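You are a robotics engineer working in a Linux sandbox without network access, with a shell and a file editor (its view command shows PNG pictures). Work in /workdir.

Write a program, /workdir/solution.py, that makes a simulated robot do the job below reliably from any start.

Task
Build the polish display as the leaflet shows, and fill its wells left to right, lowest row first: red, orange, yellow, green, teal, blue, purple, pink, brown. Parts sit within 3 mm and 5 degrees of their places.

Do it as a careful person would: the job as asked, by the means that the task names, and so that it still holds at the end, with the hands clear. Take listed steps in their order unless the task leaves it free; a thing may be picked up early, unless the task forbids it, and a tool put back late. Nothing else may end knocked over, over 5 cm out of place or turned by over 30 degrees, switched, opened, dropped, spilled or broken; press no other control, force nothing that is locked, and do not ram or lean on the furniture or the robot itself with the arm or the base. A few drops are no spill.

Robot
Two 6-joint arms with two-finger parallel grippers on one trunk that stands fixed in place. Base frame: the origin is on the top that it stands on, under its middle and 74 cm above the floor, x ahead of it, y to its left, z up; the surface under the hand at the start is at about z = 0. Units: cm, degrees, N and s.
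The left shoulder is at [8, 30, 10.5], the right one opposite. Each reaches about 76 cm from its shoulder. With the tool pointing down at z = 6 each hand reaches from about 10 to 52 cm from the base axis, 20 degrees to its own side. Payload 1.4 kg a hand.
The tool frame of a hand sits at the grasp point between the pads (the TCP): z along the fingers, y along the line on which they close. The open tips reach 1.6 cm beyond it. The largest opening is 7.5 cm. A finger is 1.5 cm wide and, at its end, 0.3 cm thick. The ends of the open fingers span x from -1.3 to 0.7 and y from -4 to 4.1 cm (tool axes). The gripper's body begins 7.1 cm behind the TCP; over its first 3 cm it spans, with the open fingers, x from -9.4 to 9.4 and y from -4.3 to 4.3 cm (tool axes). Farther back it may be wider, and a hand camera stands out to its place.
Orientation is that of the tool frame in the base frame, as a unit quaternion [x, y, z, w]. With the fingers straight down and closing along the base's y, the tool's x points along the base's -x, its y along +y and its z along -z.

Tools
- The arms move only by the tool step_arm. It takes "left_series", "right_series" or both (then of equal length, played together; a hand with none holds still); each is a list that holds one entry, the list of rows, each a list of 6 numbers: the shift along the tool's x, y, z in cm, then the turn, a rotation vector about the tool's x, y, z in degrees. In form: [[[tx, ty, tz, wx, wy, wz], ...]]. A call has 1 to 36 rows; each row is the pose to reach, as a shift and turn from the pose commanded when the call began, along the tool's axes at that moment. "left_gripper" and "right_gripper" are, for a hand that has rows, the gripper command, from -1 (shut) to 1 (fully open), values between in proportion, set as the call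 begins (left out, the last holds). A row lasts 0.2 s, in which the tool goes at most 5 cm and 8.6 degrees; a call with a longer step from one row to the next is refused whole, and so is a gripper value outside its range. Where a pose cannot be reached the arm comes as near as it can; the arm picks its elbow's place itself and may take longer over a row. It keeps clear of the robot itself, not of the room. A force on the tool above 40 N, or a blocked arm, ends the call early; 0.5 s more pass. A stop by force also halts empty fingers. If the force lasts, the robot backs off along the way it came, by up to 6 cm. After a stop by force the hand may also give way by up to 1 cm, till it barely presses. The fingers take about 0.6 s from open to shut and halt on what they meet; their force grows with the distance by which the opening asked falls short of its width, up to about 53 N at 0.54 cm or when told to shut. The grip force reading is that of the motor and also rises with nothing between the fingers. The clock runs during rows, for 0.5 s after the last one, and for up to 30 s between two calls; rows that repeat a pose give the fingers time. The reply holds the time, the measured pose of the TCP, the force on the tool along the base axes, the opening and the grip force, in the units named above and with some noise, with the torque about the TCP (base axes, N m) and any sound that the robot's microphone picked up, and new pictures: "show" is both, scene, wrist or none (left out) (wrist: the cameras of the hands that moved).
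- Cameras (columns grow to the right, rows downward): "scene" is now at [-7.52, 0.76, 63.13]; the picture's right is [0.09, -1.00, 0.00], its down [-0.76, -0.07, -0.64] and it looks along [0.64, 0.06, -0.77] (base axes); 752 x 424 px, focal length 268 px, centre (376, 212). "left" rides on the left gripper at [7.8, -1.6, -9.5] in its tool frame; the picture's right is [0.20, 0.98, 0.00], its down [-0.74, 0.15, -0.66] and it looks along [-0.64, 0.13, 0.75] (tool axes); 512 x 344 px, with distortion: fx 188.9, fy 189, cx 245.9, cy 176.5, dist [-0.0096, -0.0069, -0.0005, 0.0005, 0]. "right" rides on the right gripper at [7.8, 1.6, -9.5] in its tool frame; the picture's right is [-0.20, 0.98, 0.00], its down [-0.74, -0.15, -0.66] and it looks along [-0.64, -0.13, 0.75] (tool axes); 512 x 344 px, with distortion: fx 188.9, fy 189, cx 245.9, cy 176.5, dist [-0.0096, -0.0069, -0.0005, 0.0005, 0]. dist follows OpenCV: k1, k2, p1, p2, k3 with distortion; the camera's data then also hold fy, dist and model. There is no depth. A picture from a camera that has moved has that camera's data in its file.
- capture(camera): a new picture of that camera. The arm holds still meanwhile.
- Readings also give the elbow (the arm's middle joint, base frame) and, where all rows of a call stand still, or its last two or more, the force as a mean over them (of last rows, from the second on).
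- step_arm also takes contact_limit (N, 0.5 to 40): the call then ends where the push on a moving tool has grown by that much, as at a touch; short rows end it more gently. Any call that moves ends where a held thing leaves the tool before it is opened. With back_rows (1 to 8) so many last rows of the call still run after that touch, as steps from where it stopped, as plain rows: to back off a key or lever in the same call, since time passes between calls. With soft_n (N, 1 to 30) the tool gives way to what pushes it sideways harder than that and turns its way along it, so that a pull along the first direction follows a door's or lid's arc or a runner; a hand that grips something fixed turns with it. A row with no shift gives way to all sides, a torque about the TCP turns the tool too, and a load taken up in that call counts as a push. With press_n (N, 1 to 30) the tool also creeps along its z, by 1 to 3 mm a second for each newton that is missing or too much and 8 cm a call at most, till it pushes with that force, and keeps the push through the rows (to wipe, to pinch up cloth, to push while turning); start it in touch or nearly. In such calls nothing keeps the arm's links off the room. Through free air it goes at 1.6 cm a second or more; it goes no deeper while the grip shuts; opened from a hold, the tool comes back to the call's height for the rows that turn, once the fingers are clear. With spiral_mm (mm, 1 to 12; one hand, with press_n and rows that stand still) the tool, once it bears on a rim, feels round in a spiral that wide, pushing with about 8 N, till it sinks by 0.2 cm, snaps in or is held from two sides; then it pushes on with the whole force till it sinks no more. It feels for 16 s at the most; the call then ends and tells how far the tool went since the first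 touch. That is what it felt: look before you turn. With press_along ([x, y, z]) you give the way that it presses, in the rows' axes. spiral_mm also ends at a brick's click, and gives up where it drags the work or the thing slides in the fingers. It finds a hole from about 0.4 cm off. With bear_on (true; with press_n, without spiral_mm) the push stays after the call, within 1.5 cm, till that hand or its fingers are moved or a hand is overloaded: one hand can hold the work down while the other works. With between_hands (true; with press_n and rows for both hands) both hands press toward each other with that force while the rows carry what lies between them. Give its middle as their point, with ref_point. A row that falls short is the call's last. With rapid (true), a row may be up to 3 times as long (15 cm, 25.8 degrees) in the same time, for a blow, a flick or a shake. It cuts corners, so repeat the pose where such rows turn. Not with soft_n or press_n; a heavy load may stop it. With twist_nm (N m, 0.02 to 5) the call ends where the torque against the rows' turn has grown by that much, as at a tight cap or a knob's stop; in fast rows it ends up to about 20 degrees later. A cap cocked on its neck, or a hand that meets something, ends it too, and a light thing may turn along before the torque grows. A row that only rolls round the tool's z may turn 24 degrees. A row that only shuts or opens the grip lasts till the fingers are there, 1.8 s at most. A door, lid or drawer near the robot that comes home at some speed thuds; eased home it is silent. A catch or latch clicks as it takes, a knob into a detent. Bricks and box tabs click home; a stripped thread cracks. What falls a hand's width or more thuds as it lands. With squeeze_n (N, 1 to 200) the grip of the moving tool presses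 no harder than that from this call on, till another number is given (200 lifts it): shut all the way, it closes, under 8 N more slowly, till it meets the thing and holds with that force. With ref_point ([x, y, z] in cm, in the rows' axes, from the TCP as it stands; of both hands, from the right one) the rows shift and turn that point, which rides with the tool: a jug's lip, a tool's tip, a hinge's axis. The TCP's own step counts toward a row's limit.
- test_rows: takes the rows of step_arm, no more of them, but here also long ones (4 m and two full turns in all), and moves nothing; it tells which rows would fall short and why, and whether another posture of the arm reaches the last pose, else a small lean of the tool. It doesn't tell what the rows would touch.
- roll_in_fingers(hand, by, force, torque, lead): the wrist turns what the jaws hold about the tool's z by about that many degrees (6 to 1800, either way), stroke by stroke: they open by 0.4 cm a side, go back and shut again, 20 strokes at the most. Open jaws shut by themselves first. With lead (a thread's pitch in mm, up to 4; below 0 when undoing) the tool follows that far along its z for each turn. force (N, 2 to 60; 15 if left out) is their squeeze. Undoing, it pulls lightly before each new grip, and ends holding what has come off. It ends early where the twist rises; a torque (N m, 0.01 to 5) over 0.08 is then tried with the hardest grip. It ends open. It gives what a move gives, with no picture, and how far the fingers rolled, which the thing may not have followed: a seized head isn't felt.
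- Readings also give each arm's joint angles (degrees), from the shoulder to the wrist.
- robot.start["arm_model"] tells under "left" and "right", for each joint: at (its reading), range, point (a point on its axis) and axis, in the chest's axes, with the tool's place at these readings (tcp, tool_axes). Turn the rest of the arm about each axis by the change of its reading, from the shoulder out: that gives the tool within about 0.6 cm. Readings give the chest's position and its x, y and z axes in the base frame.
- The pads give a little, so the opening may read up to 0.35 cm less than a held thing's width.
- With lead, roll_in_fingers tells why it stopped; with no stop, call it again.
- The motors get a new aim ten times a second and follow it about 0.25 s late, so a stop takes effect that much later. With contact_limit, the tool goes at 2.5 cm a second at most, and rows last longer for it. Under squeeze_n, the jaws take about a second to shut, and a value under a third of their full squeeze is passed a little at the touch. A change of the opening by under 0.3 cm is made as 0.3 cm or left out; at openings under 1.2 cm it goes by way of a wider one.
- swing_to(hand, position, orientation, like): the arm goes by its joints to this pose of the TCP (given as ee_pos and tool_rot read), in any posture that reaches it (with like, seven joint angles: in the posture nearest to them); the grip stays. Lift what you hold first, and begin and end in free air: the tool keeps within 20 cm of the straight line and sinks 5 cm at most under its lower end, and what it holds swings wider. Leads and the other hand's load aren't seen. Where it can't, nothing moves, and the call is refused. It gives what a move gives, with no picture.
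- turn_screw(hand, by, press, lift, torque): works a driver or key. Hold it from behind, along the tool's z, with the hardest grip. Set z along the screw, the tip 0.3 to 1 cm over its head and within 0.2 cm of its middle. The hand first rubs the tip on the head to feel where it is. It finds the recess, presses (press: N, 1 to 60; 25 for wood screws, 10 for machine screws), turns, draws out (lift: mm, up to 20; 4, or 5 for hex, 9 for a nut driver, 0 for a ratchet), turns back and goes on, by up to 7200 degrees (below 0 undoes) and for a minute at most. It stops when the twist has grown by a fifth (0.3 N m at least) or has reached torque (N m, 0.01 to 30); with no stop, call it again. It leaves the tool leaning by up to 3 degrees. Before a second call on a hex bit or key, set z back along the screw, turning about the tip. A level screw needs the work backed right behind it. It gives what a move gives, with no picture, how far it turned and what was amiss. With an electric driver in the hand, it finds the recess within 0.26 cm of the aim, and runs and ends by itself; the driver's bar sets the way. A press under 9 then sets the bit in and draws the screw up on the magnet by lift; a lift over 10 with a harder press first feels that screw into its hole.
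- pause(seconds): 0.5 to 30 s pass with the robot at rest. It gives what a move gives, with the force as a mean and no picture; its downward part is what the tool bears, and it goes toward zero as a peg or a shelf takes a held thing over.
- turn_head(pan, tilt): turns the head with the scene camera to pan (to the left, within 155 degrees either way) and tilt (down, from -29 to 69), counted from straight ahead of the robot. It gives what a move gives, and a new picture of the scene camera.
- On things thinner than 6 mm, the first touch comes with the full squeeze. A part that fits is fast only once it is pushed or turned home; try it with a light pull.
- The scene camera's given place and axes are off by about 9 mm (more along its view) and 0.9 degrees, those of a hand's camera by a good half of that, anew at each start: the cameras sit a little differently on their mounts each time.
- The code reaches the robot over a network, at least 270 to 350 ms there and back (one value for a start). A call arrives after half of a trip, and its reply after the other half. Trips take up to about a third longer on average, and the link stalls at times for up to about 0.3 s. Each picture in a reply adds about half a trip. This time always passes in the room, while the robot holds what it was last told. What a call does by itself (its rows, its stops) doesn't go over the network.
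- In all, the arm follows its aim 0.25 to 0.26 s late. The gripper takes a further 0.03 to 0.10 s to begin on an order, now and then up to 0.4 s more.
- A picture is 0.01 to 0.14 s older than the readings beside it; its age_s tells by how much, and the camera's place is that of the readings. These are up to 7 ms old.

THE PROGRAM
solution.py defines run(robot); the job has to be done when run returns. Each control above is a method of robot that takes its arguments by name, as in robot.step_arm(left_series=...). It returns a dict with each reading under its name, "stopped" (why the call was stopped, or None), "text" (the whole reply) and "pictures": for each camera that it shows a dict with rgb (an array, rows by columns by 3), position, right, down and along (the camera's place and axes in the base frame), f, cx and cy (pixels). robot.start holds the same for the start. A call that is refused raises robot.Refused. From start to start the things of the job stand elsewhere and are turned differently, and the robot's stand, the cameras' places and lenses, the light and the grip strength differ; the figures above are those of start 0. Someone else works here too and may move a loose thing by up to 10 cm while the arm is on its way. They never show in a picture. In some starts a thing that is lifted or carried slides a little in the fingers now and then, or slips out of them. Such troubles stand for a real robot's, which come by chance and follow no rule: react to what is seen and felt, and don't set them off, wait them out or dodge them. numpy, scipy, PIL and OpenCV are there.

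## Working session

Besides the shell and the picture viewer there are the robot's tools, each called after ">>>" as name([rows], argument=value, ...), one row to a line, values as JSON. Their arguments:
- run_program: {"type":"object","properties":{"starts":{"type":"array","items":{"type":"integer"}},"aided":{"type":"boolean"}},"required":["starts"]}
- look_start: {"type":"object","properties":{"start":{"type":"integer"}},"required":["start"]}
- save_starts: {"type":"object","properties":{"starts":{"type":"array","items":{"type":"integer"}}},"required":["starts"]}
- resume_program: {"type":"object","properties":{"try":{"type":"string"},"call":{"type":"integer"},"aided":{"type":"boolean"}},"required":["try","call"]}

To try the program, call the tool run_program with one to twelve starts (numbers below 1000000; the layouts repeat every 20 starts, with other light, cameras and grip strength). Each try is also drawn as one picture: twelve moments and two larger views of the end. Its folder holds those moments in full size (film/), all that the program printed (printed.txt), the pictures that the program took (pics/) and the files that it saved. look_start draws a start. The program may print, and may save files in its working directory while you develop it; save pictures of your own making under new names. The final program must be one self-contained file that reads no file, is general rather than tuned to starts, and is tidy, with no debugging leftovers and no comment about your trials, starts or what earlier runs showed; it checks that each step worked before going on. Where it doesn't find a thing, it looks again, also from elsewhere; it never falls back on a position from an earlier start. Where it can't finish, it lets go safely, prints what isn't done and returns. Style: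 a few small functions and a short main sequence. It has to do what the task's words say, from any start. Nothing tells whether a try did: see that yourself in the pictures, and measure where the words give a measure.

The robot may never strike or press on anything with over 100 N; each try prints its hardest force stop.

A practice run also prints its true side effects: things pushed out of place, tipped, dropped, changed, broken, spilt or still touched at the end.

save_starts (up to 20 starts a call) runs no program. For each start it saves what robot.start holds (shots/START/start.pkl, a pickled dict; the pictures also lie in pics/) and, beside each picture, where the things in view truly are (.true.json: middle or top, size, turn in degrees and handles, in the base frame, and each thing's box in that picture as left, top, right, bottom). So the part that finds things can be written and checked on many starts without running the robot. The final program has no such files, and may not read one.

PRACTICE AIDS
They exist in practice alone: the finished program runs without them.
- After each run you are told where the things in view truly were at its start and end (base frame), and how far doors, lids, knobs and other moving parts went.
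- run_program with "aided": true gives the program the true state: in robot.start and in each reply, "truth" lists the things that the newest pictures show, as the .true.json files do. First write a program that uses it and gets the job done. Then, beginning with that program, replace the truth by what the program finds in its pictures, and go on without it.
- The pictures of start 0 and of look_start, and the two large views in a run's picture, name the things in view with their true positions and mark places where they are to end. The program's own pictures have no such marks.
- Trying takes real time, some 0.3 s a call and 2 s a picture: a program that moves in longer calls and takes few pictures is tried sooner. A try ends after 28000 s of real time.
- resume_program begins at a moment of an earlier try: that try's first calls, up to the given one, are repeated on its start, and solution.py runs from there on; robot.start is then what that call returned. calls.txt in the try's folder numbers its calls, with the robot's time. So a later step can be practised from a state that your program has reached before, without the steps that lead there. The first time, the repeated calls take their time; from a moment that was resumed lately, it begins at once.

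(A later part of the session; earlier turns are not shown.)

```bash
cd /workdir/dev/src; cat 50_* 60_*
```

```text
# ---------------------------------------------------------------- the robot and what it sees

UNCHARTED = {PANELS: box((24, 60), (-70, 80), (0, 21)), BOTTLES: box((17, 60), (-70, 80), (0, 6))}  # where unfound ones may stand
SEEN = .45  # the share of a thing's edges that must be found
# The sudden moves that a thing may make: in the fingers, and on the table for the foot and for a loose thing.
SLIDES = spread(.3, 3), spread((.9, .03, .9), (.5, 10, .5))
PUSHES = {False: [spread((.7, .7, .02), (0, 0, 2.5))], True: [spread(.5, (2, 2, 4)), spread((1.8, 1.8, .1), (0, 0, 10))]}


def moved_edges(edges, T):
    return np.c_[apply(T, edges[:, :3]), edges[:, 3:6] @ T[:3, :3].T, edges[:, 6:9] @ T[:3, :3].T, edges[:, 9:]]


class Trouble(Exception):
    """A step that didn't work."""


class Arm(Hand):
    def __init__(self, world, name, side):
        super().__init__(world.ground, side)
        self.world, self.name, self.held, self.grip = world, name, None, None
        self.mount = Frame(self, CAMERA_MOUNT[side], spread(.38, .4))
        self.camera = Frame(self.mount, np.eye(4), spread(0, 0))
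        self.read(world.robot.start)
        self.command, self.free_moves, self.pressing, self.aligned = self.reading, 1, False, False

    def read(self, reply):
        self.take(pose(Rotation.from_quat(reply[self.name + '_tool_rot']).as_matrix(), reply[self.name + '_ee_pos']))
        self.opening = reply[self.name + '_width']
        if self.held and self.opening < self.grip['width'] - .55:
            self.held.reset(self.world.ground, NOWHERE, spread(0, 0))
            self.world.lose(self.release())

    def bodies(self, frames, opening):
        return hand_bodies(frames[6], opening, self.side) + [(body, frames[k]) for k, body in LINK_BODIES.items()]

    def solids(self, joints=None, opening=None):
        return np.vstack([body.planes @ inv(T) for body, T in self.bodies(self.frames(joints), opening or self.opening)])

    def hold(self, thing, grip):
        """Notes that the pads have shut on a thing, which lines it up with them."""
        thing.attach(self)
        self.held, self.grip, flat, thing.handled = thing, grip, grip['flat'], True
        thing.loosen(spread((.05, .4, .05), (4, .7, 4) if flat else 2.5), self.pose())
        self.filter.tie(self, thing, grip['pose'], np.diag(spread((9, .04, 9), (.6, 90, .6) if flat else 90) ** 2))

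    def release(self):
        thing, self.held = self.held, None
        if thing.parent is self:
            thing.attach(self.world.ground)
        return thing

    def step(self, readings, pressing, options):
        """One call of step_arm through poses as the motors read them; tells whether it got through."""
        rows, held = [(to_step(inv(self.command) @ T) / spread(1, 1)).tolist() for T in readings], self.held
        reply = self.world.take(self.world.robot.step_arm(**{self.name + '_series': [rows]}, **options))
        through = not reply['stopped'] and gap(readings[-1], self.reading)[0] < 1.5
        if pressing or self.pressing:
            # An arm that presses on something bends by more than its motors tell.
            self.shake(np.zeros(6), 4 if pressing else 1)
        moved, self.command, self.pressing = readings[-1] is not self.command, readings[-1], pressing
        if not through:
            self.command, self.free_moves = self.reading, 0
        elif moved and not pressing:
            # The tool comes to rest a little off its command, and differently each time.
            self.free_moves += 1
            self.command = self.command @ to_pose(to_step(inv(self.command) @ self.reading) * max(.2, 1 / self.free_moves))
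        if held and not self.held:
            raise Trouble(f'the {held.name} slipped out of the fingers')
        return through

    def play(self, joints, pressing=False, **options):
        """Takes the arm through true joint angles; tells whether it got through."""
        keys = [self.command, *self.readings_at(joints)]
        readings = [T for pair in zip(keys, keys[1:]) for T in between(*pair, 4.5, 8)]
        return all(self.step(readings[first:first + 36], pressing, options) for first in range(0, len(readings), 36))

    def follow(self, tools, **options):
        """Takes the tool through true poses."""
        return self.play(self.solve(np.array(tools)), **options)

    def move(self, tool, **options):
        """Takes the tool straight to a true pose."""
        return self.follow(between(self.pose(), tool), **options)

    def gripper(self, opening):
        return {self.name + '_gripper': float(np.clip(2 * opening / FULL_OPENING - 1, -1, 1))}

    def set_opening(self, opening):
        self.step([self.command] * 2, self.pressing, self.gripper(opening))


class World:
    def __init__(self, robot):
        self.robot, self.filter, self.things, self.surveying, self.stale = robot, Filter(), [], False, True
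        self.ground, self.neck = Known(self.filter), Known(self.filter)
        self.furniture = [planes(corners(POLE))]
        self.head = Frame(self.neck, np.eye(4), spread((.5, .5, .8), .6))
        self.left, self.right = self.arms = Arm(self, 'left', 1), Arm(self, 'right', -1)
        self.take(robot.start)

    def add(self, name, kind, *tones):
        self.things.append(Thing(self.ground, name, kind, tones))
        return self.things[-1]

    def found(self):
        return [thing for thing in self.things if thing.found]

    def lose(self, thing):
        thing.found, thing.hint, self.stale = False, thing.middle() if thing.middle()[2] > -9 else None, True

    def take(self, reply):
        """Takes in the readings and pictures of a reply."""
        self.pictures = {}
        for arm in self.arms:
            if arm.name + '_ee_pos' in reply:
                arm.read(reply)
        for arm in self.arms:
            if arm.name in reply['pictures']:
                arm.camera.reset(arm.mount, np.eye(4), spread(.02, .07))
                own = grown(np.delete(arm.solids(), CAMERA_SOLIDS, 0), .1)
                solids = np.vstack([own, grown(self.other(arm).solids(), .4)])
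                self.pictures[arm] = arm.lens = Picture(reply['pictures'][arm.name], arm.camera, solids)
        if 'scene' in reply['pictures']:
            data = reply['pictures']['scene']
            self.neck.place = pose(Rotation.from_matrix(np.c_[data['right'], data['down'], data['along']]).as_matrix(), data['position'])
            self.pictures[self.head] = Picture(data, self.head, grown(np.vstack([arm.solids() for arm in self.arms]), 1))
        return reply

    def other(self, arm):
        return self.right if arm is self.left else self.left

    def solids(self, without=(), floor=TRAY_TOP):
        """The table, the furniture and the things that no hand holds."""
        skip = (*without, *(arm.held for arm in self.arms))
        table = planes(corners(box(400, 400, (-30, floor))))
        walls = [planes(corners(wall) + self.foot.middle()) for wall in WALLS if self.foot.found]
        unfound = {thing.kind for thing in self.things if not thing.found and self.surveying and self.foot.found}
        zones = [planes(corners(zone)) for kind, zone in UNCHARTED.items() if kind in unfound]
        return np.vstack([[table] + walls + zones + self.furniture] + [thing.solids() for thing in self.things if thing not in skip])

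    def fit(self, picture, frame, edges, tones, least=SEEN):
        """Finds edges that ride on a frame in the picture and corrects the estimate; gives the share found."""
        if len(edges) < 15:
            return 0
        guess, derivative, covariance = self.filter.relation(frame, picture.camera)
        share, information, vector, _ = EdgeFit(picture, edges, tones, guess, covariance).best()
        if share > least:
            # However many edges there are, shading leaves a bias of some tenths of a pixel, and more where many are missing.
            middle = edges[:, :3].mean(0)
            bias = norm(apply(guess, middle)) * (.2 + 2.5 * max(0, .8 - share)) / picture.focal[0]
            lever = adjoint(shift(*middle))
            floor = lever @ np.diag(spread(bias, bias / norm(edges[:, :3].std(0)) / DEG) ** 2) @ lever.T
            soften = inv(np.eye(6) + information @ floor)
            self.filter.correct(derivative, soften @ information, soften @ vector)
        return share

    def edges_in_view(self, picture, thing):
        T, camera = thing.pose(), picture.camera.pose()
        edges = seen_edges(thing.shape, apply(inv(T), camera[:3, 3]))
        edges = edges[picture.contains(apply(inv(camera) @ T, edges[:, :3]))]
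        others = [grown(other.solids(), .1 if other.parent is self.ground else -.05) for other in self.found() if other is not thing]
        return edges[~hidden(camera[:3, 3], apply(T, edges[:, :3]), np.vstack(others + [picture.robot()]))] if len(edges) else edges

    def views(self, things):
        """Each thing's edges in each of the newest pictures, those that show most clearly first."""
        views = [(picture, thing, self.edges_in_view(picture, thing)) for picture in self.pictures.values() for thing in things]
        return sorted((view for view in views if len(view[2]) >= 15), key=lambda view: -len(view[2]) * (.2 if view[1] is self.foot else 1))

    def match(self, things):
        """Fits things to the newest pictures; gives the share of their edges that were found, and how many should show."""
        views = self.views(things)
        count = sum(len(edges) for _, _, edges in views)
        return sum(self.fit(picture, thing, edges, thing.tones) * len(edges) for picture, thing, edges in views) / (count + 8), count

    def clashes(self, thing):
        """Whether a thing is taken to be where another of its kind is."""
        points = apply(thing.pose(), thing.shape.balls[:, :3])
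        alike = [other for other in self.found() if other.kind is thing.kind and other is not thing]
        return any((distances(points, other.solids()).min(0) < .3).mean() > .2 for other in alike)

    def track(self, thing, riders=(), good=.7):
        """Like match(), for a thing that may have been pushed aside, with what rides on it, or have slid in the fingers."""
        before = self.filter.save()
        (share, count), best = self.match([thing, *riders]), self.filter.save()
        needed = max(share + .1, .4 + .6 * share, .5)
        axes, jumps = (thing.parent.pose(), SLIDES) if thing.parent in self.arms else (shift(*thing.middle()), PUSHES[thing.kind.loose])
        for jump in jumps:
            self.filter.restore(before)
            if share >= good or count < 30:
                break
            fits = [EdgeFit(picture, moved_edges(edges, inv(thing.pose()) @ part.pose()), part.tones, inv(picture.camera.pose()) @ thing.pose(), None)
                    for picture, part, edges in self.views([thing, *riders])]
            for step in likely_steps(fits, thing.doubt(jump, axes))[:2] if fits else ():
                self.filter.restore(before)
                thing.loosen(np.minimum(jump, spread(.3, 3)), axes)
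                thing.nudge(step)
                moved = self.match([thing, *riders])
                if moved[0] > needed and not self.clashes(thing):
                    (share, count), best, needed = moved, self.filter.save(), moved[0]
        self.filter.restore(best)
        return share, count

    def observe(self, target=None, good=.7):
        """Fits the display, a target and its neighbours to the newest pictures, or with no target all things."""
        if self.foot.found:
            self.track(self.foot, [part for part in self.display()[1:] if part is not target], .55)
        for thing in self.found():
            is_near = not target or target.parent is self.ground and norm(thing.middle() - target.middle()) < 15
            if is_near and thing.kind.loose and thing.seat is None and thing is not target:
                share, count = self.track(thing, good=.5)
                if share < .2 and count > 60 and thing.parent is self.ground:
                    self.lose(thing)
        return target and self.track(target, good=good)

    def look(self, arms, target=None, good=.7):
        """Takes pictures with the hands' cameras, once the arms have come to rest, and observes."""
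        self.take(self.robot.step_arm(**{arm.name + '_series': [[[0.] * 6] * 2] for arm in arms}, show='wrist'))
        return self.observe(target, good)

    def display(self):
        """The foot and the parts on it, but for the bottles."""
        return [self.foot] + [thing for thing in self.things if thing.seat is not None and thing.kind is not BOTTLES]

    def calibrate(self, arm):
        """Finds how the hand's camera sits, from the open fingers in its newest picture."""
        return self.fit(self.pictures[arm], arm, finger_edges(arm.opening), ('black',), .8)


# ---------------------------------------------------------------- planning

REST = {side: np.array([20. * side, -25, -15, -35, 0, 0]) for side in (1, -1)}


def distances(points, solids):
    """How far points lie outside solids, at least; solids are (..., 6, 4) and points (..., n, 3)."""
    return (points @ np.swapaxes(solids[..., :3], -1, -2) + solids[..., None, :, 3]).max(-1)


def clearance(bodies, solids, enough=3.):
    """For bodies, each with an array of poses, the room left to the solids at each pose."""
    room = np.full(len(bodies[0][1]), float(enough))
    for body, poses in bodies:
        points, radii = body.balls[:, :3], body.balls[:, 3]
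        middle = points.mean(0)
        rough = distances(poses[:, :3] @ np.r_[middle, 1], solids) - (norm(points - middle, axis=1) + radii).max()
        solid, at = np.nonzero(rough < np.minimum(room, enough))
        for i in range(0, len(at), 500):
            near = (solids[solid[i:i + 500]] @ poses[at[i:i + 500]]).astype(np.float32)
            fine = (near @ np.c_[points, np.ones(len(points))].T.astype(np.float32)).max(1) - radii
            np.minimum.at(room, at[i:i + 500], fine.min(1))
    return room


def room_at(arm, joints, solids, opening, load=None, enough=3.):
    """The room that an arm has at a series of joint angles, to solids and to itself; load is a shape and its pose in the hand."""
    frames = arm.frames(joints)
    bodies = arm.bodies(frames, opening) + ([(load[0], frames[6] @ load[1])] if load else [])
    room = clearance(bodies[:4] + bodies[5:], solids, enough)
    for k in (0, 1):
        ends = [(body, inv(frames[k]) @ T) for body, T in bodies[:4] + bodies[7:]]
        room = np.minimum(room, 3 * (clearance(ends, LINK_BODIES[k].planes, 1 + enough / 3) - 1))
    return room


def surroundings(arm, floor=TRAY_TOP):
    """All that an arm must keep clear of as things stand."""
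    other = arm.world.other(arm)
    return np.vstack([arm.world.solids(floor=floor), other.solids()] + ([other.held.solids()] if other.held else []))


def obstacles(arm, without=(), floor=TRAY_TOP):
    """All that an arm must keep clear of once the other has made way."""
    return np.vstack([arm.world.solids(without, floor), arm.world.other(arm).solids(REST[-arm.side], FULL_OPENING)])


def load_of(arm):
    return arm.held and (arm.held.shape, arm.held.local)


def sweep(arm, start, goal, cm):
    """Joint angles from start to goal, in steps in which no part of the hand goes much farther than cm."""
    tools = arm.frames(np.linspace(start, goal, 7))[6]
    tips = apply(tools, [(0, 0, 8), (9, 0, -10), (-9, 0, -10), (0, 10, 0)])
    return np.linspace(start, goal, int(6 * norm(np.diff(tips, axis=0), axis=-1).max() / cm) + 2)


def find_route(arm, goal, opening, margin):
    """Joint angles between which the arm can go straight, from where it is to the goal; None if none are found."""
    start, solids, load = arm.true_joints(), surroundings(arm), load_of(arm)
    ends = np.array([start, goal])
    end_room, end_places = room_at(arm, ends, solids, opening, load), arm.frames(ends)[6][:, :3, 3]

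    def is_free(a, b):
        joints = sweep(arm, a, b, 1.6)
        away = norm(arm.frames(joints)[6][:, None, :3, 3] - end_places, axis=-1)
        need = np.minimum(margin, (end_room - .25 + .12 * away).min(1))
        return arm.joint_room(joints).min() >= min(0, arm.joint_room(start)) and all(
            (room_at(arm, joints[k::3], solids, opening, load, margin) >= need[k::3]).all() for k in range(min(3, len(joints))))

    def shorten(route):
        last = next(k for k in range(len(route) - 1, 0, -1) if k == 1 or is_free(route[0], route[k]))
        return [route[0]] + (shorten(route[last:]) if last < len(route) - 1 else [route[-1]])

    if end_room[1] < -.2:
        return None
    if is_free(start, goal):
        return [start, goal]
    trees = [[start]], [[goal]]
    for attempt in range(400):
        own, other = trees[attempt % 2], trees[1 - attempt % 2]
        branch = own[RANDOM.integers(len(own))]
        tool = arm.frames(branch[-1])[6]
        if attempt % 6 < 4:
            via = arm.solve(shift(*RANDOM.normal((-2, 0, 6), 4)) @ tool @ to_pose(RANDOM.normal(size=6) * spread(0, 12) - (0, 0, 2, 0, 0, 0)))
        else:
            via = branch[-1] + RANDOM.uniform(0, .6) * (other[0][0] - branch[-1]) + RANDOM.normal((0, -8, -12, 0, 0, 0), 12)
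        if arm.joint_room(via) > 2 and is_free(branch[-1], via):
            own.append(branch + [via])
            for partner in sorted(other, key=lambda b: norm(b[-1] - via))[:2]:
                if is_free(via, partner[-1]):
                    return shorten((own[-1] + partner[::-1])[::-1 if attempt % 2 else 1])
    return None


def make_way(arm, solids):
    """Sends an idle arm to its rest if it is near solids."""
    if not arm.held and room_at(arm, arm.true_joints()[None], solids, arm.opening, enough=4)[0] < 3.9:
        travel(arm, REST[arm.side])


def travel(arm, goal, opening=None):
    """Takes the arm through free air to true joint angles."""
    if arm.joint_room(goal) < 0:
        raise Trouble(f'out of reach for the {arm.name} arm')
    widest = max(arm.opening, opening or 0)
    route = find_route(arm, goal, widest, 2.5) or find_route(arm, goal, widest, 1.2)
    if not route:
        raise Trouble(f'no free way for the {arm.name} arm')
    for a, b in zip(route, route[1:]):
        share = np.linspace(0, 1, len(sweep(arm, a, b, 3.)) + int(np.abs(b - a).max() / 10) + 1)[1:, None]
        if not arm.play(a + (b - a) * (share + share * share * (3 - 2 * share)) / 2, **arm.gripper(opening) if opening else {}):
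            raise Trouble(f'the {arm.name} arm was stopped on its way')


def view_doubt(arm, joints, targets, solids, point):
    """How unsure one picture from these joint angles would leave things near a point; targets are shapes with their poses."""
    camera, lens = arm.frames(joints)[6] @ CAMERA_MOUNT[arm.side], arm.lens
    solids = np.vstack([solids, grown(np.delete(arm.solids(joints), CAMERA_SOLIDS, 0), .6)])
    doubt = 0
    for shape, T in targets:
        edges = seen_edges(shape, apply(inv(T), camera[:3, 3]))[::2]
        edges = edges[lens.contains(apply(inv(camera) @ T, edges[:, :3]), 20)]
        others = [other.planes @ inv(U) for other, U in targets if U is not T]
        edges = edges[~hidden(camera[:3, 3], apply(T, edges[:, :3]), np.vstack([solids] + [grown(o, -.05) for o in others]))]
        _, normals, derivative = EdgeFit(lens, edges, (), inv(camera) @ T, None).lay(np.zeros(6))
        rows = np.einsum('ni,nij->nj', normals, derivative) @ adjoint(shift(*apply(inv(T), point)))
        doubt += np.diag(inv(rows.T @ rows + np.diag(spread(.5, 3) ** -2.))) @ (1, 1, 1, 20, 20, 20)
    return doubt


def viewpoints(arm, point, near, far, n=4000):
    """Random joint angles at which the hand's camera has a point in the part of its picture that the hand leaves free."""
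    way = unit(RANDOM.normal(size=(n, 3)))
    way[:, 2] = -np.abs(way[:, 2])
    right = unit(np.cross(Z, way) + RANDOM.normal(size=(n, 3)) * .4)
    down = unit(np.cross(way, right))
    cameras = shift(*(point - way * RANDOM.uniform(near, far, (n, 1))).T)
    cameras[:, :3, :3] = np.stack([np.cross(down, way), down, way], -1)
    cameras = cameras @ turn(Y, RANDOM.uniform(-25, 25, n)) @ turn(X, RANDOM.uniform(-32, -15, n))
    joints = arm.solve(cameras @ inv(CAMERA_MOUNT[arm.side]))
    return joints[arm.joint_room(joints) > 4]


def find_view(arm, targets, point, solids):
    """The joint angles from which the hand's camera best sees shapes at their poses, near a point; None if there are none."""
    joints = np.vstack([arm.true_joints(), viewpoints(arm, point, 15, 45)])
    blocking = np.vstack([solids] + [shape.planes @ inv(T) for shape, T in targets])
    joints = joints[room_at(arm, joints, blocking, arm.opening, enough=3.) > 2.9][:60]
    return min(joints, default=None, key=lambda q: view_doubt(arm, q, targets, solids, point) * (1 + norm(q - arm.true_joints()) / 300))
```

```bash
cd /workdir/dev/src; cat 65_* 70_*
```

```text
# ---------------------------------------------------------------- choosing grips

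APPROACH = shift(z=-np.array([0, 2, 3.5, 6, 9]))  # the way between a grip and its stand-off
FINGER_GAP, RELEASE_GAP = .7, .35


def within_reach(arm, series, needed):
    """Series of tool poses, each cut short, after the needed ones, where the arm reaches no farther."""
    for k in range(needed, series.shape[-3]):
        reached = arm.joint_room(arm.solve(series[..., k, :, :])) > 5
        series[..., k, :, :] = np.where(reached[..., None, None], series[..., k, :, :], series[..., k - 1, :, :])
    return series


def approach(arm, tools):
    return within_reach(arm, tools[..., None, :, :] @ APPROACH, 3)


def lift(arm, tools, heights=(2.6, 4)):
    return within_reach(arm, shift(z=np.array(heights)) @ tools[..., None, :, :], 1)


def strain(arm, tools, openings, solids, least=.15, degrees=3.):
    """The cost of candidates, each a series of tool poses; infinite where one is out of reach or has too little room."""
    joints = arm.solve(tools)
    openings, slack = np.broadcast_to(openings, joints.shape[:2]), arm.joint_room(joints).min(1)
    room = np.where(slack > degrees, 1.5, -9.)
    for k in range(tools.shape[1]):
        ok = room > least
        if ok.any():
            room[ok] = np.minimum(room[ok], room_at(arm, joints[ok, k], solids, openings[ok, k], enough=1.5))
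    twist = ((joints[:, 0, 4:] / 80) ** 2).sum(1)
    return np.where(room > least, .6 / np.maximum(room - least + .3, .3) + 8 / np.maximum(slack, 3) + twist, np.inf)


def picking_costs(arm, thing, grips):
    tools, openings = thing.pose() @ grips['pose'], grips['width'] + 2 * FINGER_GAP
    way = approach(arm, tools)
    cost = strain(arm, way, openings[:, None], obstacles(arm, floor=min(TRAY_TOP, thing.lowest()) + .1))
    ok = cost < np.inf
    cost[ok] += strain(arm, lift(arm, tools[ok]), grips['width'][ok, None], obstacles(arm, [thing])) / 4
    # Better a long approach, and fingers that stay above the trays.
    cost -= 3 * clearance(hand_bodies(tools, openings, arm.side), planes(corners(box(400, 400, (-9, TRAY_TOP))))[None], .4)
    return cost + 3 - .2 * norm(way[:, -1, :3, 3] - tools[:, :3, 3], axis=1) + grips['carrying']


def inserting_costs(arm, thing, grips, seat, allowance=0.):
    """The cost of putting a thing on its seat, for each grip and each of its ways in."""
    own = clearance(hand_bodies(grips['pose'], grips['width'] + 2 * RELEASE_GAP, arm.side), thing.shape.planes)
    ways = arm.world.foot.pose() @ seat @ thing.kind.ways
    cost = np.full((len(grips), len(ways)), np.inf)
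    grip, way = np.nonzero(np.tile((own > .15 - allowance) & (grips['inserting'] < np.inf), (len(ways), 1)).T)
    for k in range(ways.shape[1]):
        reached = arm.joint_room(arm.solve(ways[way, k] @ grips['pose'][grip])) > 3 - 10 * allowance
        grip, way = grip[reached], way[reached]
    keys = ways[way] @ grips['pose'][grip, None]
    tools = np.concatenate([approach(arm, keys[:, -1]), keys[:, thing.kind.stops], lift(arm, keys[:, 0], (0, 1.5))], 1)
    widths = grips['width'][grip, None] + 2 * RELEASE_GAP * (np.arange(tools.shape[1]) < len(APPROACH))
    cost[grip, way] = strain(arm, tools, widths, obstacles(arm, [thing]), thing.kind.room - allowance, 3 - 10 * allowance)
    return cost + grips['inserting'][:, None]


def find_handover(giver, held, thing, costs):
    """Where the giver, with the grip held, can pass a thing to the other hand in one of the cheapest of its grips.
    Gives the giver's joint angles and the other hand's grip."""
    world, taker = giver.world, giver.world.other(giver)
    order = np.argsort(costs)[:min(300, np.isfinite(costs).sum())]
    grips, costs, room = thing.kind.grips[order], costs[order], 1.5
    for back, retreat in ((0, 0), (2, 0), (4.5, 0), (9, 0), (0, 2), (0, 4.5)) if len(order) else ():
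        bodies = hand_bodies(held['pose'] @ shift(z=-retreat), held['width'] + (2 * FINGER_GAP if back == 0 else 0), giver.side)
        solids = np.vstack([body.planes @ inv(T) for body, T in bodies] + [thing.shape.planes] * (retreat == 0))
        bodies = hand_bodies(grips['pose'] @ shift(z=-back), grips['width'] + (2 * FINGER_GAP if retreat == 0 else 0), taker.side)
        room = np.minimum(room, clearance(bodies, solids, 1.5))
    if not np.any(room > .35) or not len(order):
        return None
    grips, costs = grips[room > .35][:60], (costs + .6 / np.maximum(room, .1))[room > .35][:60]
    tools = shift(*RANDOM.uniform((16, -14, 12), (40, 14, 34), (5000, 3)).T)
    tools[:, :3, :3] = Rotation.from_quat(RANDOM.normal(size=(5000, 4))).as_matrix()
    tools = tools[giver.joint_room(giver.solve(tools)) > 8][:500]
    places = tools @ inv(held['pose'])
    slack = np.minimum(taker.joint_room(taker.solve(places[:, None] @ grips['pose'])), giver.joint_room(giver.solve(tools))[:, None])
    total = np.where(slack > 8, costs + 10 / np.maximum(slack, 8) + .04 * tools[:, 2:3, 3], np.inf)
    total[clearance([(thing.shape, places)], world.solids([thing])) < 2.9] = np.inf
    best = np.argsort(total, axis=None)[:min(400, np.isfinite(total).sum())]
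    where, which = np.unravel_index(best, total.shape)
    takes, widths = places[where, None] @ grips['pose'][which, None] @ APPROACH, grips['width'][which, None] + 2 * FINGER_GAP
    free = strain(giver, tools[where, None] @ APPROACH[::4], held['width'] + 2 * FINGER_GAP, world.solids([thing]), 1.4)
    free += strain(taker, takes, widths, world.solids([thing]), 1.4)
    for k in np.flatnonzero(free < np.inf)[:40]:
        joints = giver.solve(tools[where[k]])
        if strain(taker, takes[k:k + 1], widths[k], giver.solids(joints, held['width']), .3)[0] < np.inf:
            return joints, grips[which[k]]
    return None


def plan_handover(giver, held, thing, inserting, twice=True):
    """A handover after which the thing can be put in, or else can be handed back so that it can."""
    taker = giver.world.other(giver)
    plan = find_handover(giver, held, thing, inserting[taker])
    for _ in range(6 if twice and not plan else 0):
        via = find_handover(giver, held, thing, thing.kind.grips['carrying'] + RANDOM.uniform(0, 4, len(thing.kind.grips)))
        if via and find_handover(taker, via[1], thing, inserting[giver]):
            return via
    return plan


def inserting_table(world, thing, seat):
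    return {arm: inserting_costs(arm, thing, thing.kind.grips, seat).min(1) for arm in world.arms}


def plan_pick(world, thing, seat):
    """The arm and the grip with which to pick a thing up; where it can, the same that put it in."""
    grips, inserting = thing.kind.grips, inserting_table(world, thing, seat)
    picking = np.array([picking_costs(arm, thing, grips) for arm in world.arms])
    picking += RANDOM.uniform(0, .05 + .5 * thing.misses, picking.shape)
    total = picking + [inserting[arm] for arm in world.arms]
    if total.min() < np.inf:
        side, index = np.unravel_index(total.argmin(), total.shape)
        return world.arms[side], grips[index]
    best = np.argsort(picking, axis=None)[:np.isfinite(picking).sum()]
    for twice, candidates in ((False, best[:150]), (True, best[:30:3])):
        for side, index in zip(*np.unravel_index(candidates, picking.shape)):
            if plan_handover(world.arms[side], grips[index], thing, inserting, twice):
                return world.arms[side], grips[index]
    raise Trouble(f'no grip fits the {thing.name}')


# ---------------------------------------------------------------- handling the parts

def creep(arm, tool, thing):
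    """Takes the open hand straight to a pose at a thing, if the way is free, and stops at a touch."""
    joints = arm.solve(np.array(between(arm.pose(), tool)))
    solids = surroundings(arm, min(TRAY_TOP, thing.lowest()))
    room = room_at(arm, np.vstack([arm.true_joints(), joints]), solids, arm.opening)
    if arm.joint_room(joints).min() < 0 or room.min() < min(room[0], 0) - .1:
        raise Trouble(f'that grip no longer fits the {thing.name}')
    arm.play(joints, contact_limit=12)


def close_in(arm, thing, grip):
    """Brings the open fingers round a thing, checking on the way that it is still there, and shuts them."""
    world, way = arm.world, arm.solve(approach(arm, thing.pose() @ grip['pose']))
    is_held = thing.parent in world.arms
    make_way(world.other(arm), np.vstack([arm.solids(joints) for joints in way[::4]]))
    travel(arm, way[-1], grip['width'] + 2 * FINGER_GAP)
    stand_off = arm.pose()
    try:
        for step in range(5):
            share, count = world.look(world.arms if is_held else [arm], thing)
            if share < .35 and count > 30 and not is_held:
                world.lose(thing)
                raise Trouble(f'the {thing.name} is not where it was')
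            tool = thing.pose() @ grip['pose']
            if step == 4 or gap(arm.pose(), tool)[0] < .15:
                break
            creep(arm, tool @ APPROACH[0 if step else 2], thing)
        if gap(arm.pose(), tool)[0] > .5:
            raise Trouble(f'the fingers met something at the {thing.name}')
        arm.set_opening(0)
        if not -.45 < arm.opening - grip['width'] < .25:
            arm.set_opening(max(arm.opening, grip['width']) + 2 * FINGER_GAP)
            raise Trouble(f'the fingers missed the {thing.name}')
    except Trouble:
        arm.move(stand_off)
        raise


def pick(thing, arm, grip):
    close_in(arm, thing, grip)
    if thing.kind is PANELS and thing.pose()[2, 2] > .9 and not thing.handled:
        arm.world.furniture.append(planes(apply(thing.pose(), corners(RACK))))
    arm.hold(thing, grip)
    if not arm.move(lift(arm, arm.pose())[-1]):
        raise Trouble(f'the {thing.name} is stuck')


def let_go(arm, room):
    arm.release()
    arm.set_opening(arm.grip['width'] + 2 * room)
    arm.move(approach(arm, arm.pose())[-1])


def put_down(arm, n=3000):
    """Lays the held thing on a free spot in front of the foot."""
    world, thing = arm.world, arm.held
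    spots = world.foot.pose() @ shift(*RANDOM.uniform((-25, -8, 0), (-12, 8, 0), (n, 3)).T) @ turn(Z, RANDOM.uniform(0, 360, n))
    places = spots @ np.array(thing.kind.rests)[RANDOM.integers(len(thing.kind.rests), size=n)]
    tools = places[clearance([(thing.shape, places)], obstacles(arm, floor=-9)) > 1] @ inv(thing.local)
    cost = strain(arm, np.concatenate([approach(arm, tools), lift(arm, tools)], 1), arm.opening + 2 * FINGER_GAP, obstacles(arm, floor=0), 0)
    if not np.isfinite(cost).any():
        raise Trouble(f'no room to put the {thing.name} down')
    travel(world.other(arm), REST[-arm.side])
    travel(arm, arm.solve(lift(arm, tools[cost.argmin()])[-1]))
    arm.move(shift(z=-.3) @ tools[cost.argmin()], contact_limit=10)
    let_go(arm, FINGER_GAP)


def hand_over(giver, joints, grip):
    thing, taker = giver.held, giver.world.other(giver)
    make_way(taker, np.vstack([giver.solids(joints), thing.shape.planes @ inv(giver.frames(joints)[6] @ thing.local)]))
    travel(giver, joints)
    close_in(taker, thing, grip)
    taker.hold(thing, grip)
    let_go(giver, FINGER_GAP)


def site(world, seat):
    """Where a seat is now: the display sways a little, so it goes by the parts that carry the seat."""
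    seated = world.display()[1:]
    carriers = [thing for thing in seated if thing.kind is SHELVES and norm(thing.seat[[0, 2], 3] - seat[[0, 2], 3]) < 1]
    carriers = carriers or [thing for thing in seated if thing.kind is PANELS and seat[2, 3] > FOOT_TOP]
    offsets = [apply(thing.local @ inv(thing.seat), seat[:3, 3]) - seat[:3, 3] for thing in carriers]
    return world.foot.pose() @ shift(*np.mean(offsets or [(0, 0, 0)], axis=0)) @ seat


def misfit(world, thing, seat):
    """How far a thing's underside is off a seat, sideways and upward, and by how many degrees it is turned."""
    errors = inv(site(world, seat)) @ thing.pose() @ turn(Z, np.arange(0, 360, thing.kind.span))
    error = errors[errors[:, 0, 0].argmax()]
    base = corners(thing.shape.bounds)[::2]
    moves = apply(error, base) - base
    return norm(moves[:, :2], axis=1).max(), moves[:, 2].max(), gap(error, np.eye(4))[1]


def watch(arm, thing, place, keep_clear):
    """Brings an idle arm's camera to where it sees a thing at a place, and the display."""
    world = arm.world
    marks = sorted(world.display()[1:], key=lambda part: norm(part.middle() - place[:3, 3]))[:2] or [world.foot]
    targets = [(thing.shape, place)] + [(t.shape, t.pose()) for t in marks]
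    view = find_view(arm, targets, place[:3, 3], np.vstack([world.solids(marks + [thing]), grown(keep_clear, .5)]))
    if view is not None:
        travel(arm, view)


def line_up(arm, seat, way):
    """Brings the held thing to the beginning of a way into a seat, under the eyes of both hands."""
    world, thing = arm.world, arm.held
    first, dipped, last = site(world, seat) @ way[[0, 1, -1]]
    hover = arm.solve(lift(arm, first @ inv(thing.local), (0, 1.5))[-1])
    swept = np.vstack([arm.solids(hover), arm.solids(arm.solve(last @ inv(thing.local)))])
    make_way(world.other(arm), np.vstack([swept, thing.shape.planes @ inv(first)]))
    travel(arm, hover)
    watch(world.other(arm), thing, dipped, swept)
    thing.loosen(spread((.2, .03, .2), (.5, 2, .5)), arm.pose())
    for step in range(5):
        world.look(world.arms, thing)
        tool = site(world, seat) @ way[0] @ inv(thing.local)
        if step == 4 or step and gap(arm.pose(), tool)[0] < .13:
            break
        arm.move(tool)


def insert(arm, seat, way):
    """Works the held thing into its seat, and lets go once it is in."""
    world, thing = arm.world, arm.held
    line_up(arm, seat, way)
    nudge = shift(*RANDOM.normal(size=2) * min(.1, .05 * thing.misses))
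    keys = site(world, seat) @ nudge @ way @ inv(thing.local)
    arm.follow([T for pair in zip(keys, keys[1:]) for T in between(*pair, .25, 1.5)], pressing=True, contact_limit=25)
    for part in world.display()[1:]:
        part.loosen(spread((0, .1, 0), (.5, 0, 0)) if part.kind is PANELS else spread((0, .15, 0), 0))
    thing.loosen(spread((.15, .03, .15), (1.5, 2.5, 1.5)), arm.pose())
    world.look(world.arms, thing)
    sideways, upward, _ = misfit(world, thing, seat)
    if sideways > .8 or upward > .55 + max(0, way[-1, 2, 3]):
        arm.move(shift(z=3.5) @ arm.pose())
        raise Trouble(f'the {thing.name} did not go in')
    let_go(arm, RELEASE_GAP)
    for part in world.display()[1:]:
        part.reset(world.foot, part.seat, seated_doubt(part))
    confirm(world, thing, seat)


def confirm(world, thing, seat):
    """Checks that a thing sits on its seat, and takes it to be there from now on."""
    thing.seat = None
    thing.reset(world.foot, inv(world.foot.pose()) @ site(world, seat), spread(.06, .4))
    for arm in (None, *world.arms):
        if arm:
            watch(arm, thing, thing.pose(), world.other(arm).solids())
        seen = world.look(world.arms, thing, good=.9)[0] > SEEN
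        sideways, upward, degrees = misfit(world, thing, seat)
        if seen and max(sideways, upward) < .28 and degrees < 4:
            thing.seat = seat
            return thing.reset(world.foot, seat, seated_doubt(thing))
    thing.attach(world.ground)
    if not seen:
        world.lose(thing)
    raise Trouble(f'the {thing.name} does not sit right')


def seated_doubt(thing):
    return spread((.03, .03, .02), (.3, .05, .15)) if thing.kind is PANELS else spread((.04, .04 + .005 * thing.seat[2, 3], .02), .3)


def advance(world, thing, seat):
    """Takes the next step toward getting a thing on its seat."""
    arm = thing.parent
    if arm not in world.arms:
        return pick(thing, *plan_pick(world, thing, seat))
    held = np.array([arm.grip], GRIP)
    held['pose'] = inv(thing.local)
    costs = inserting_costs(arm, thing, held, seat, .2)[0]
    if costs.min() < np.inf:
        return insert(arm, seat, thing.kind.ways[(costs + RANDOM.uniform(0, thing.misses, len(costs))).argmin()])
    plan = plan_handover(arm, held[0], thing, inserting_table(world, thing, seat))
    if plan:
        return hand_over(arm, *plan)
    put_down(arm)
    raise Trouble(f'that grip cannot bring the {thing.name} to its seat')
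```

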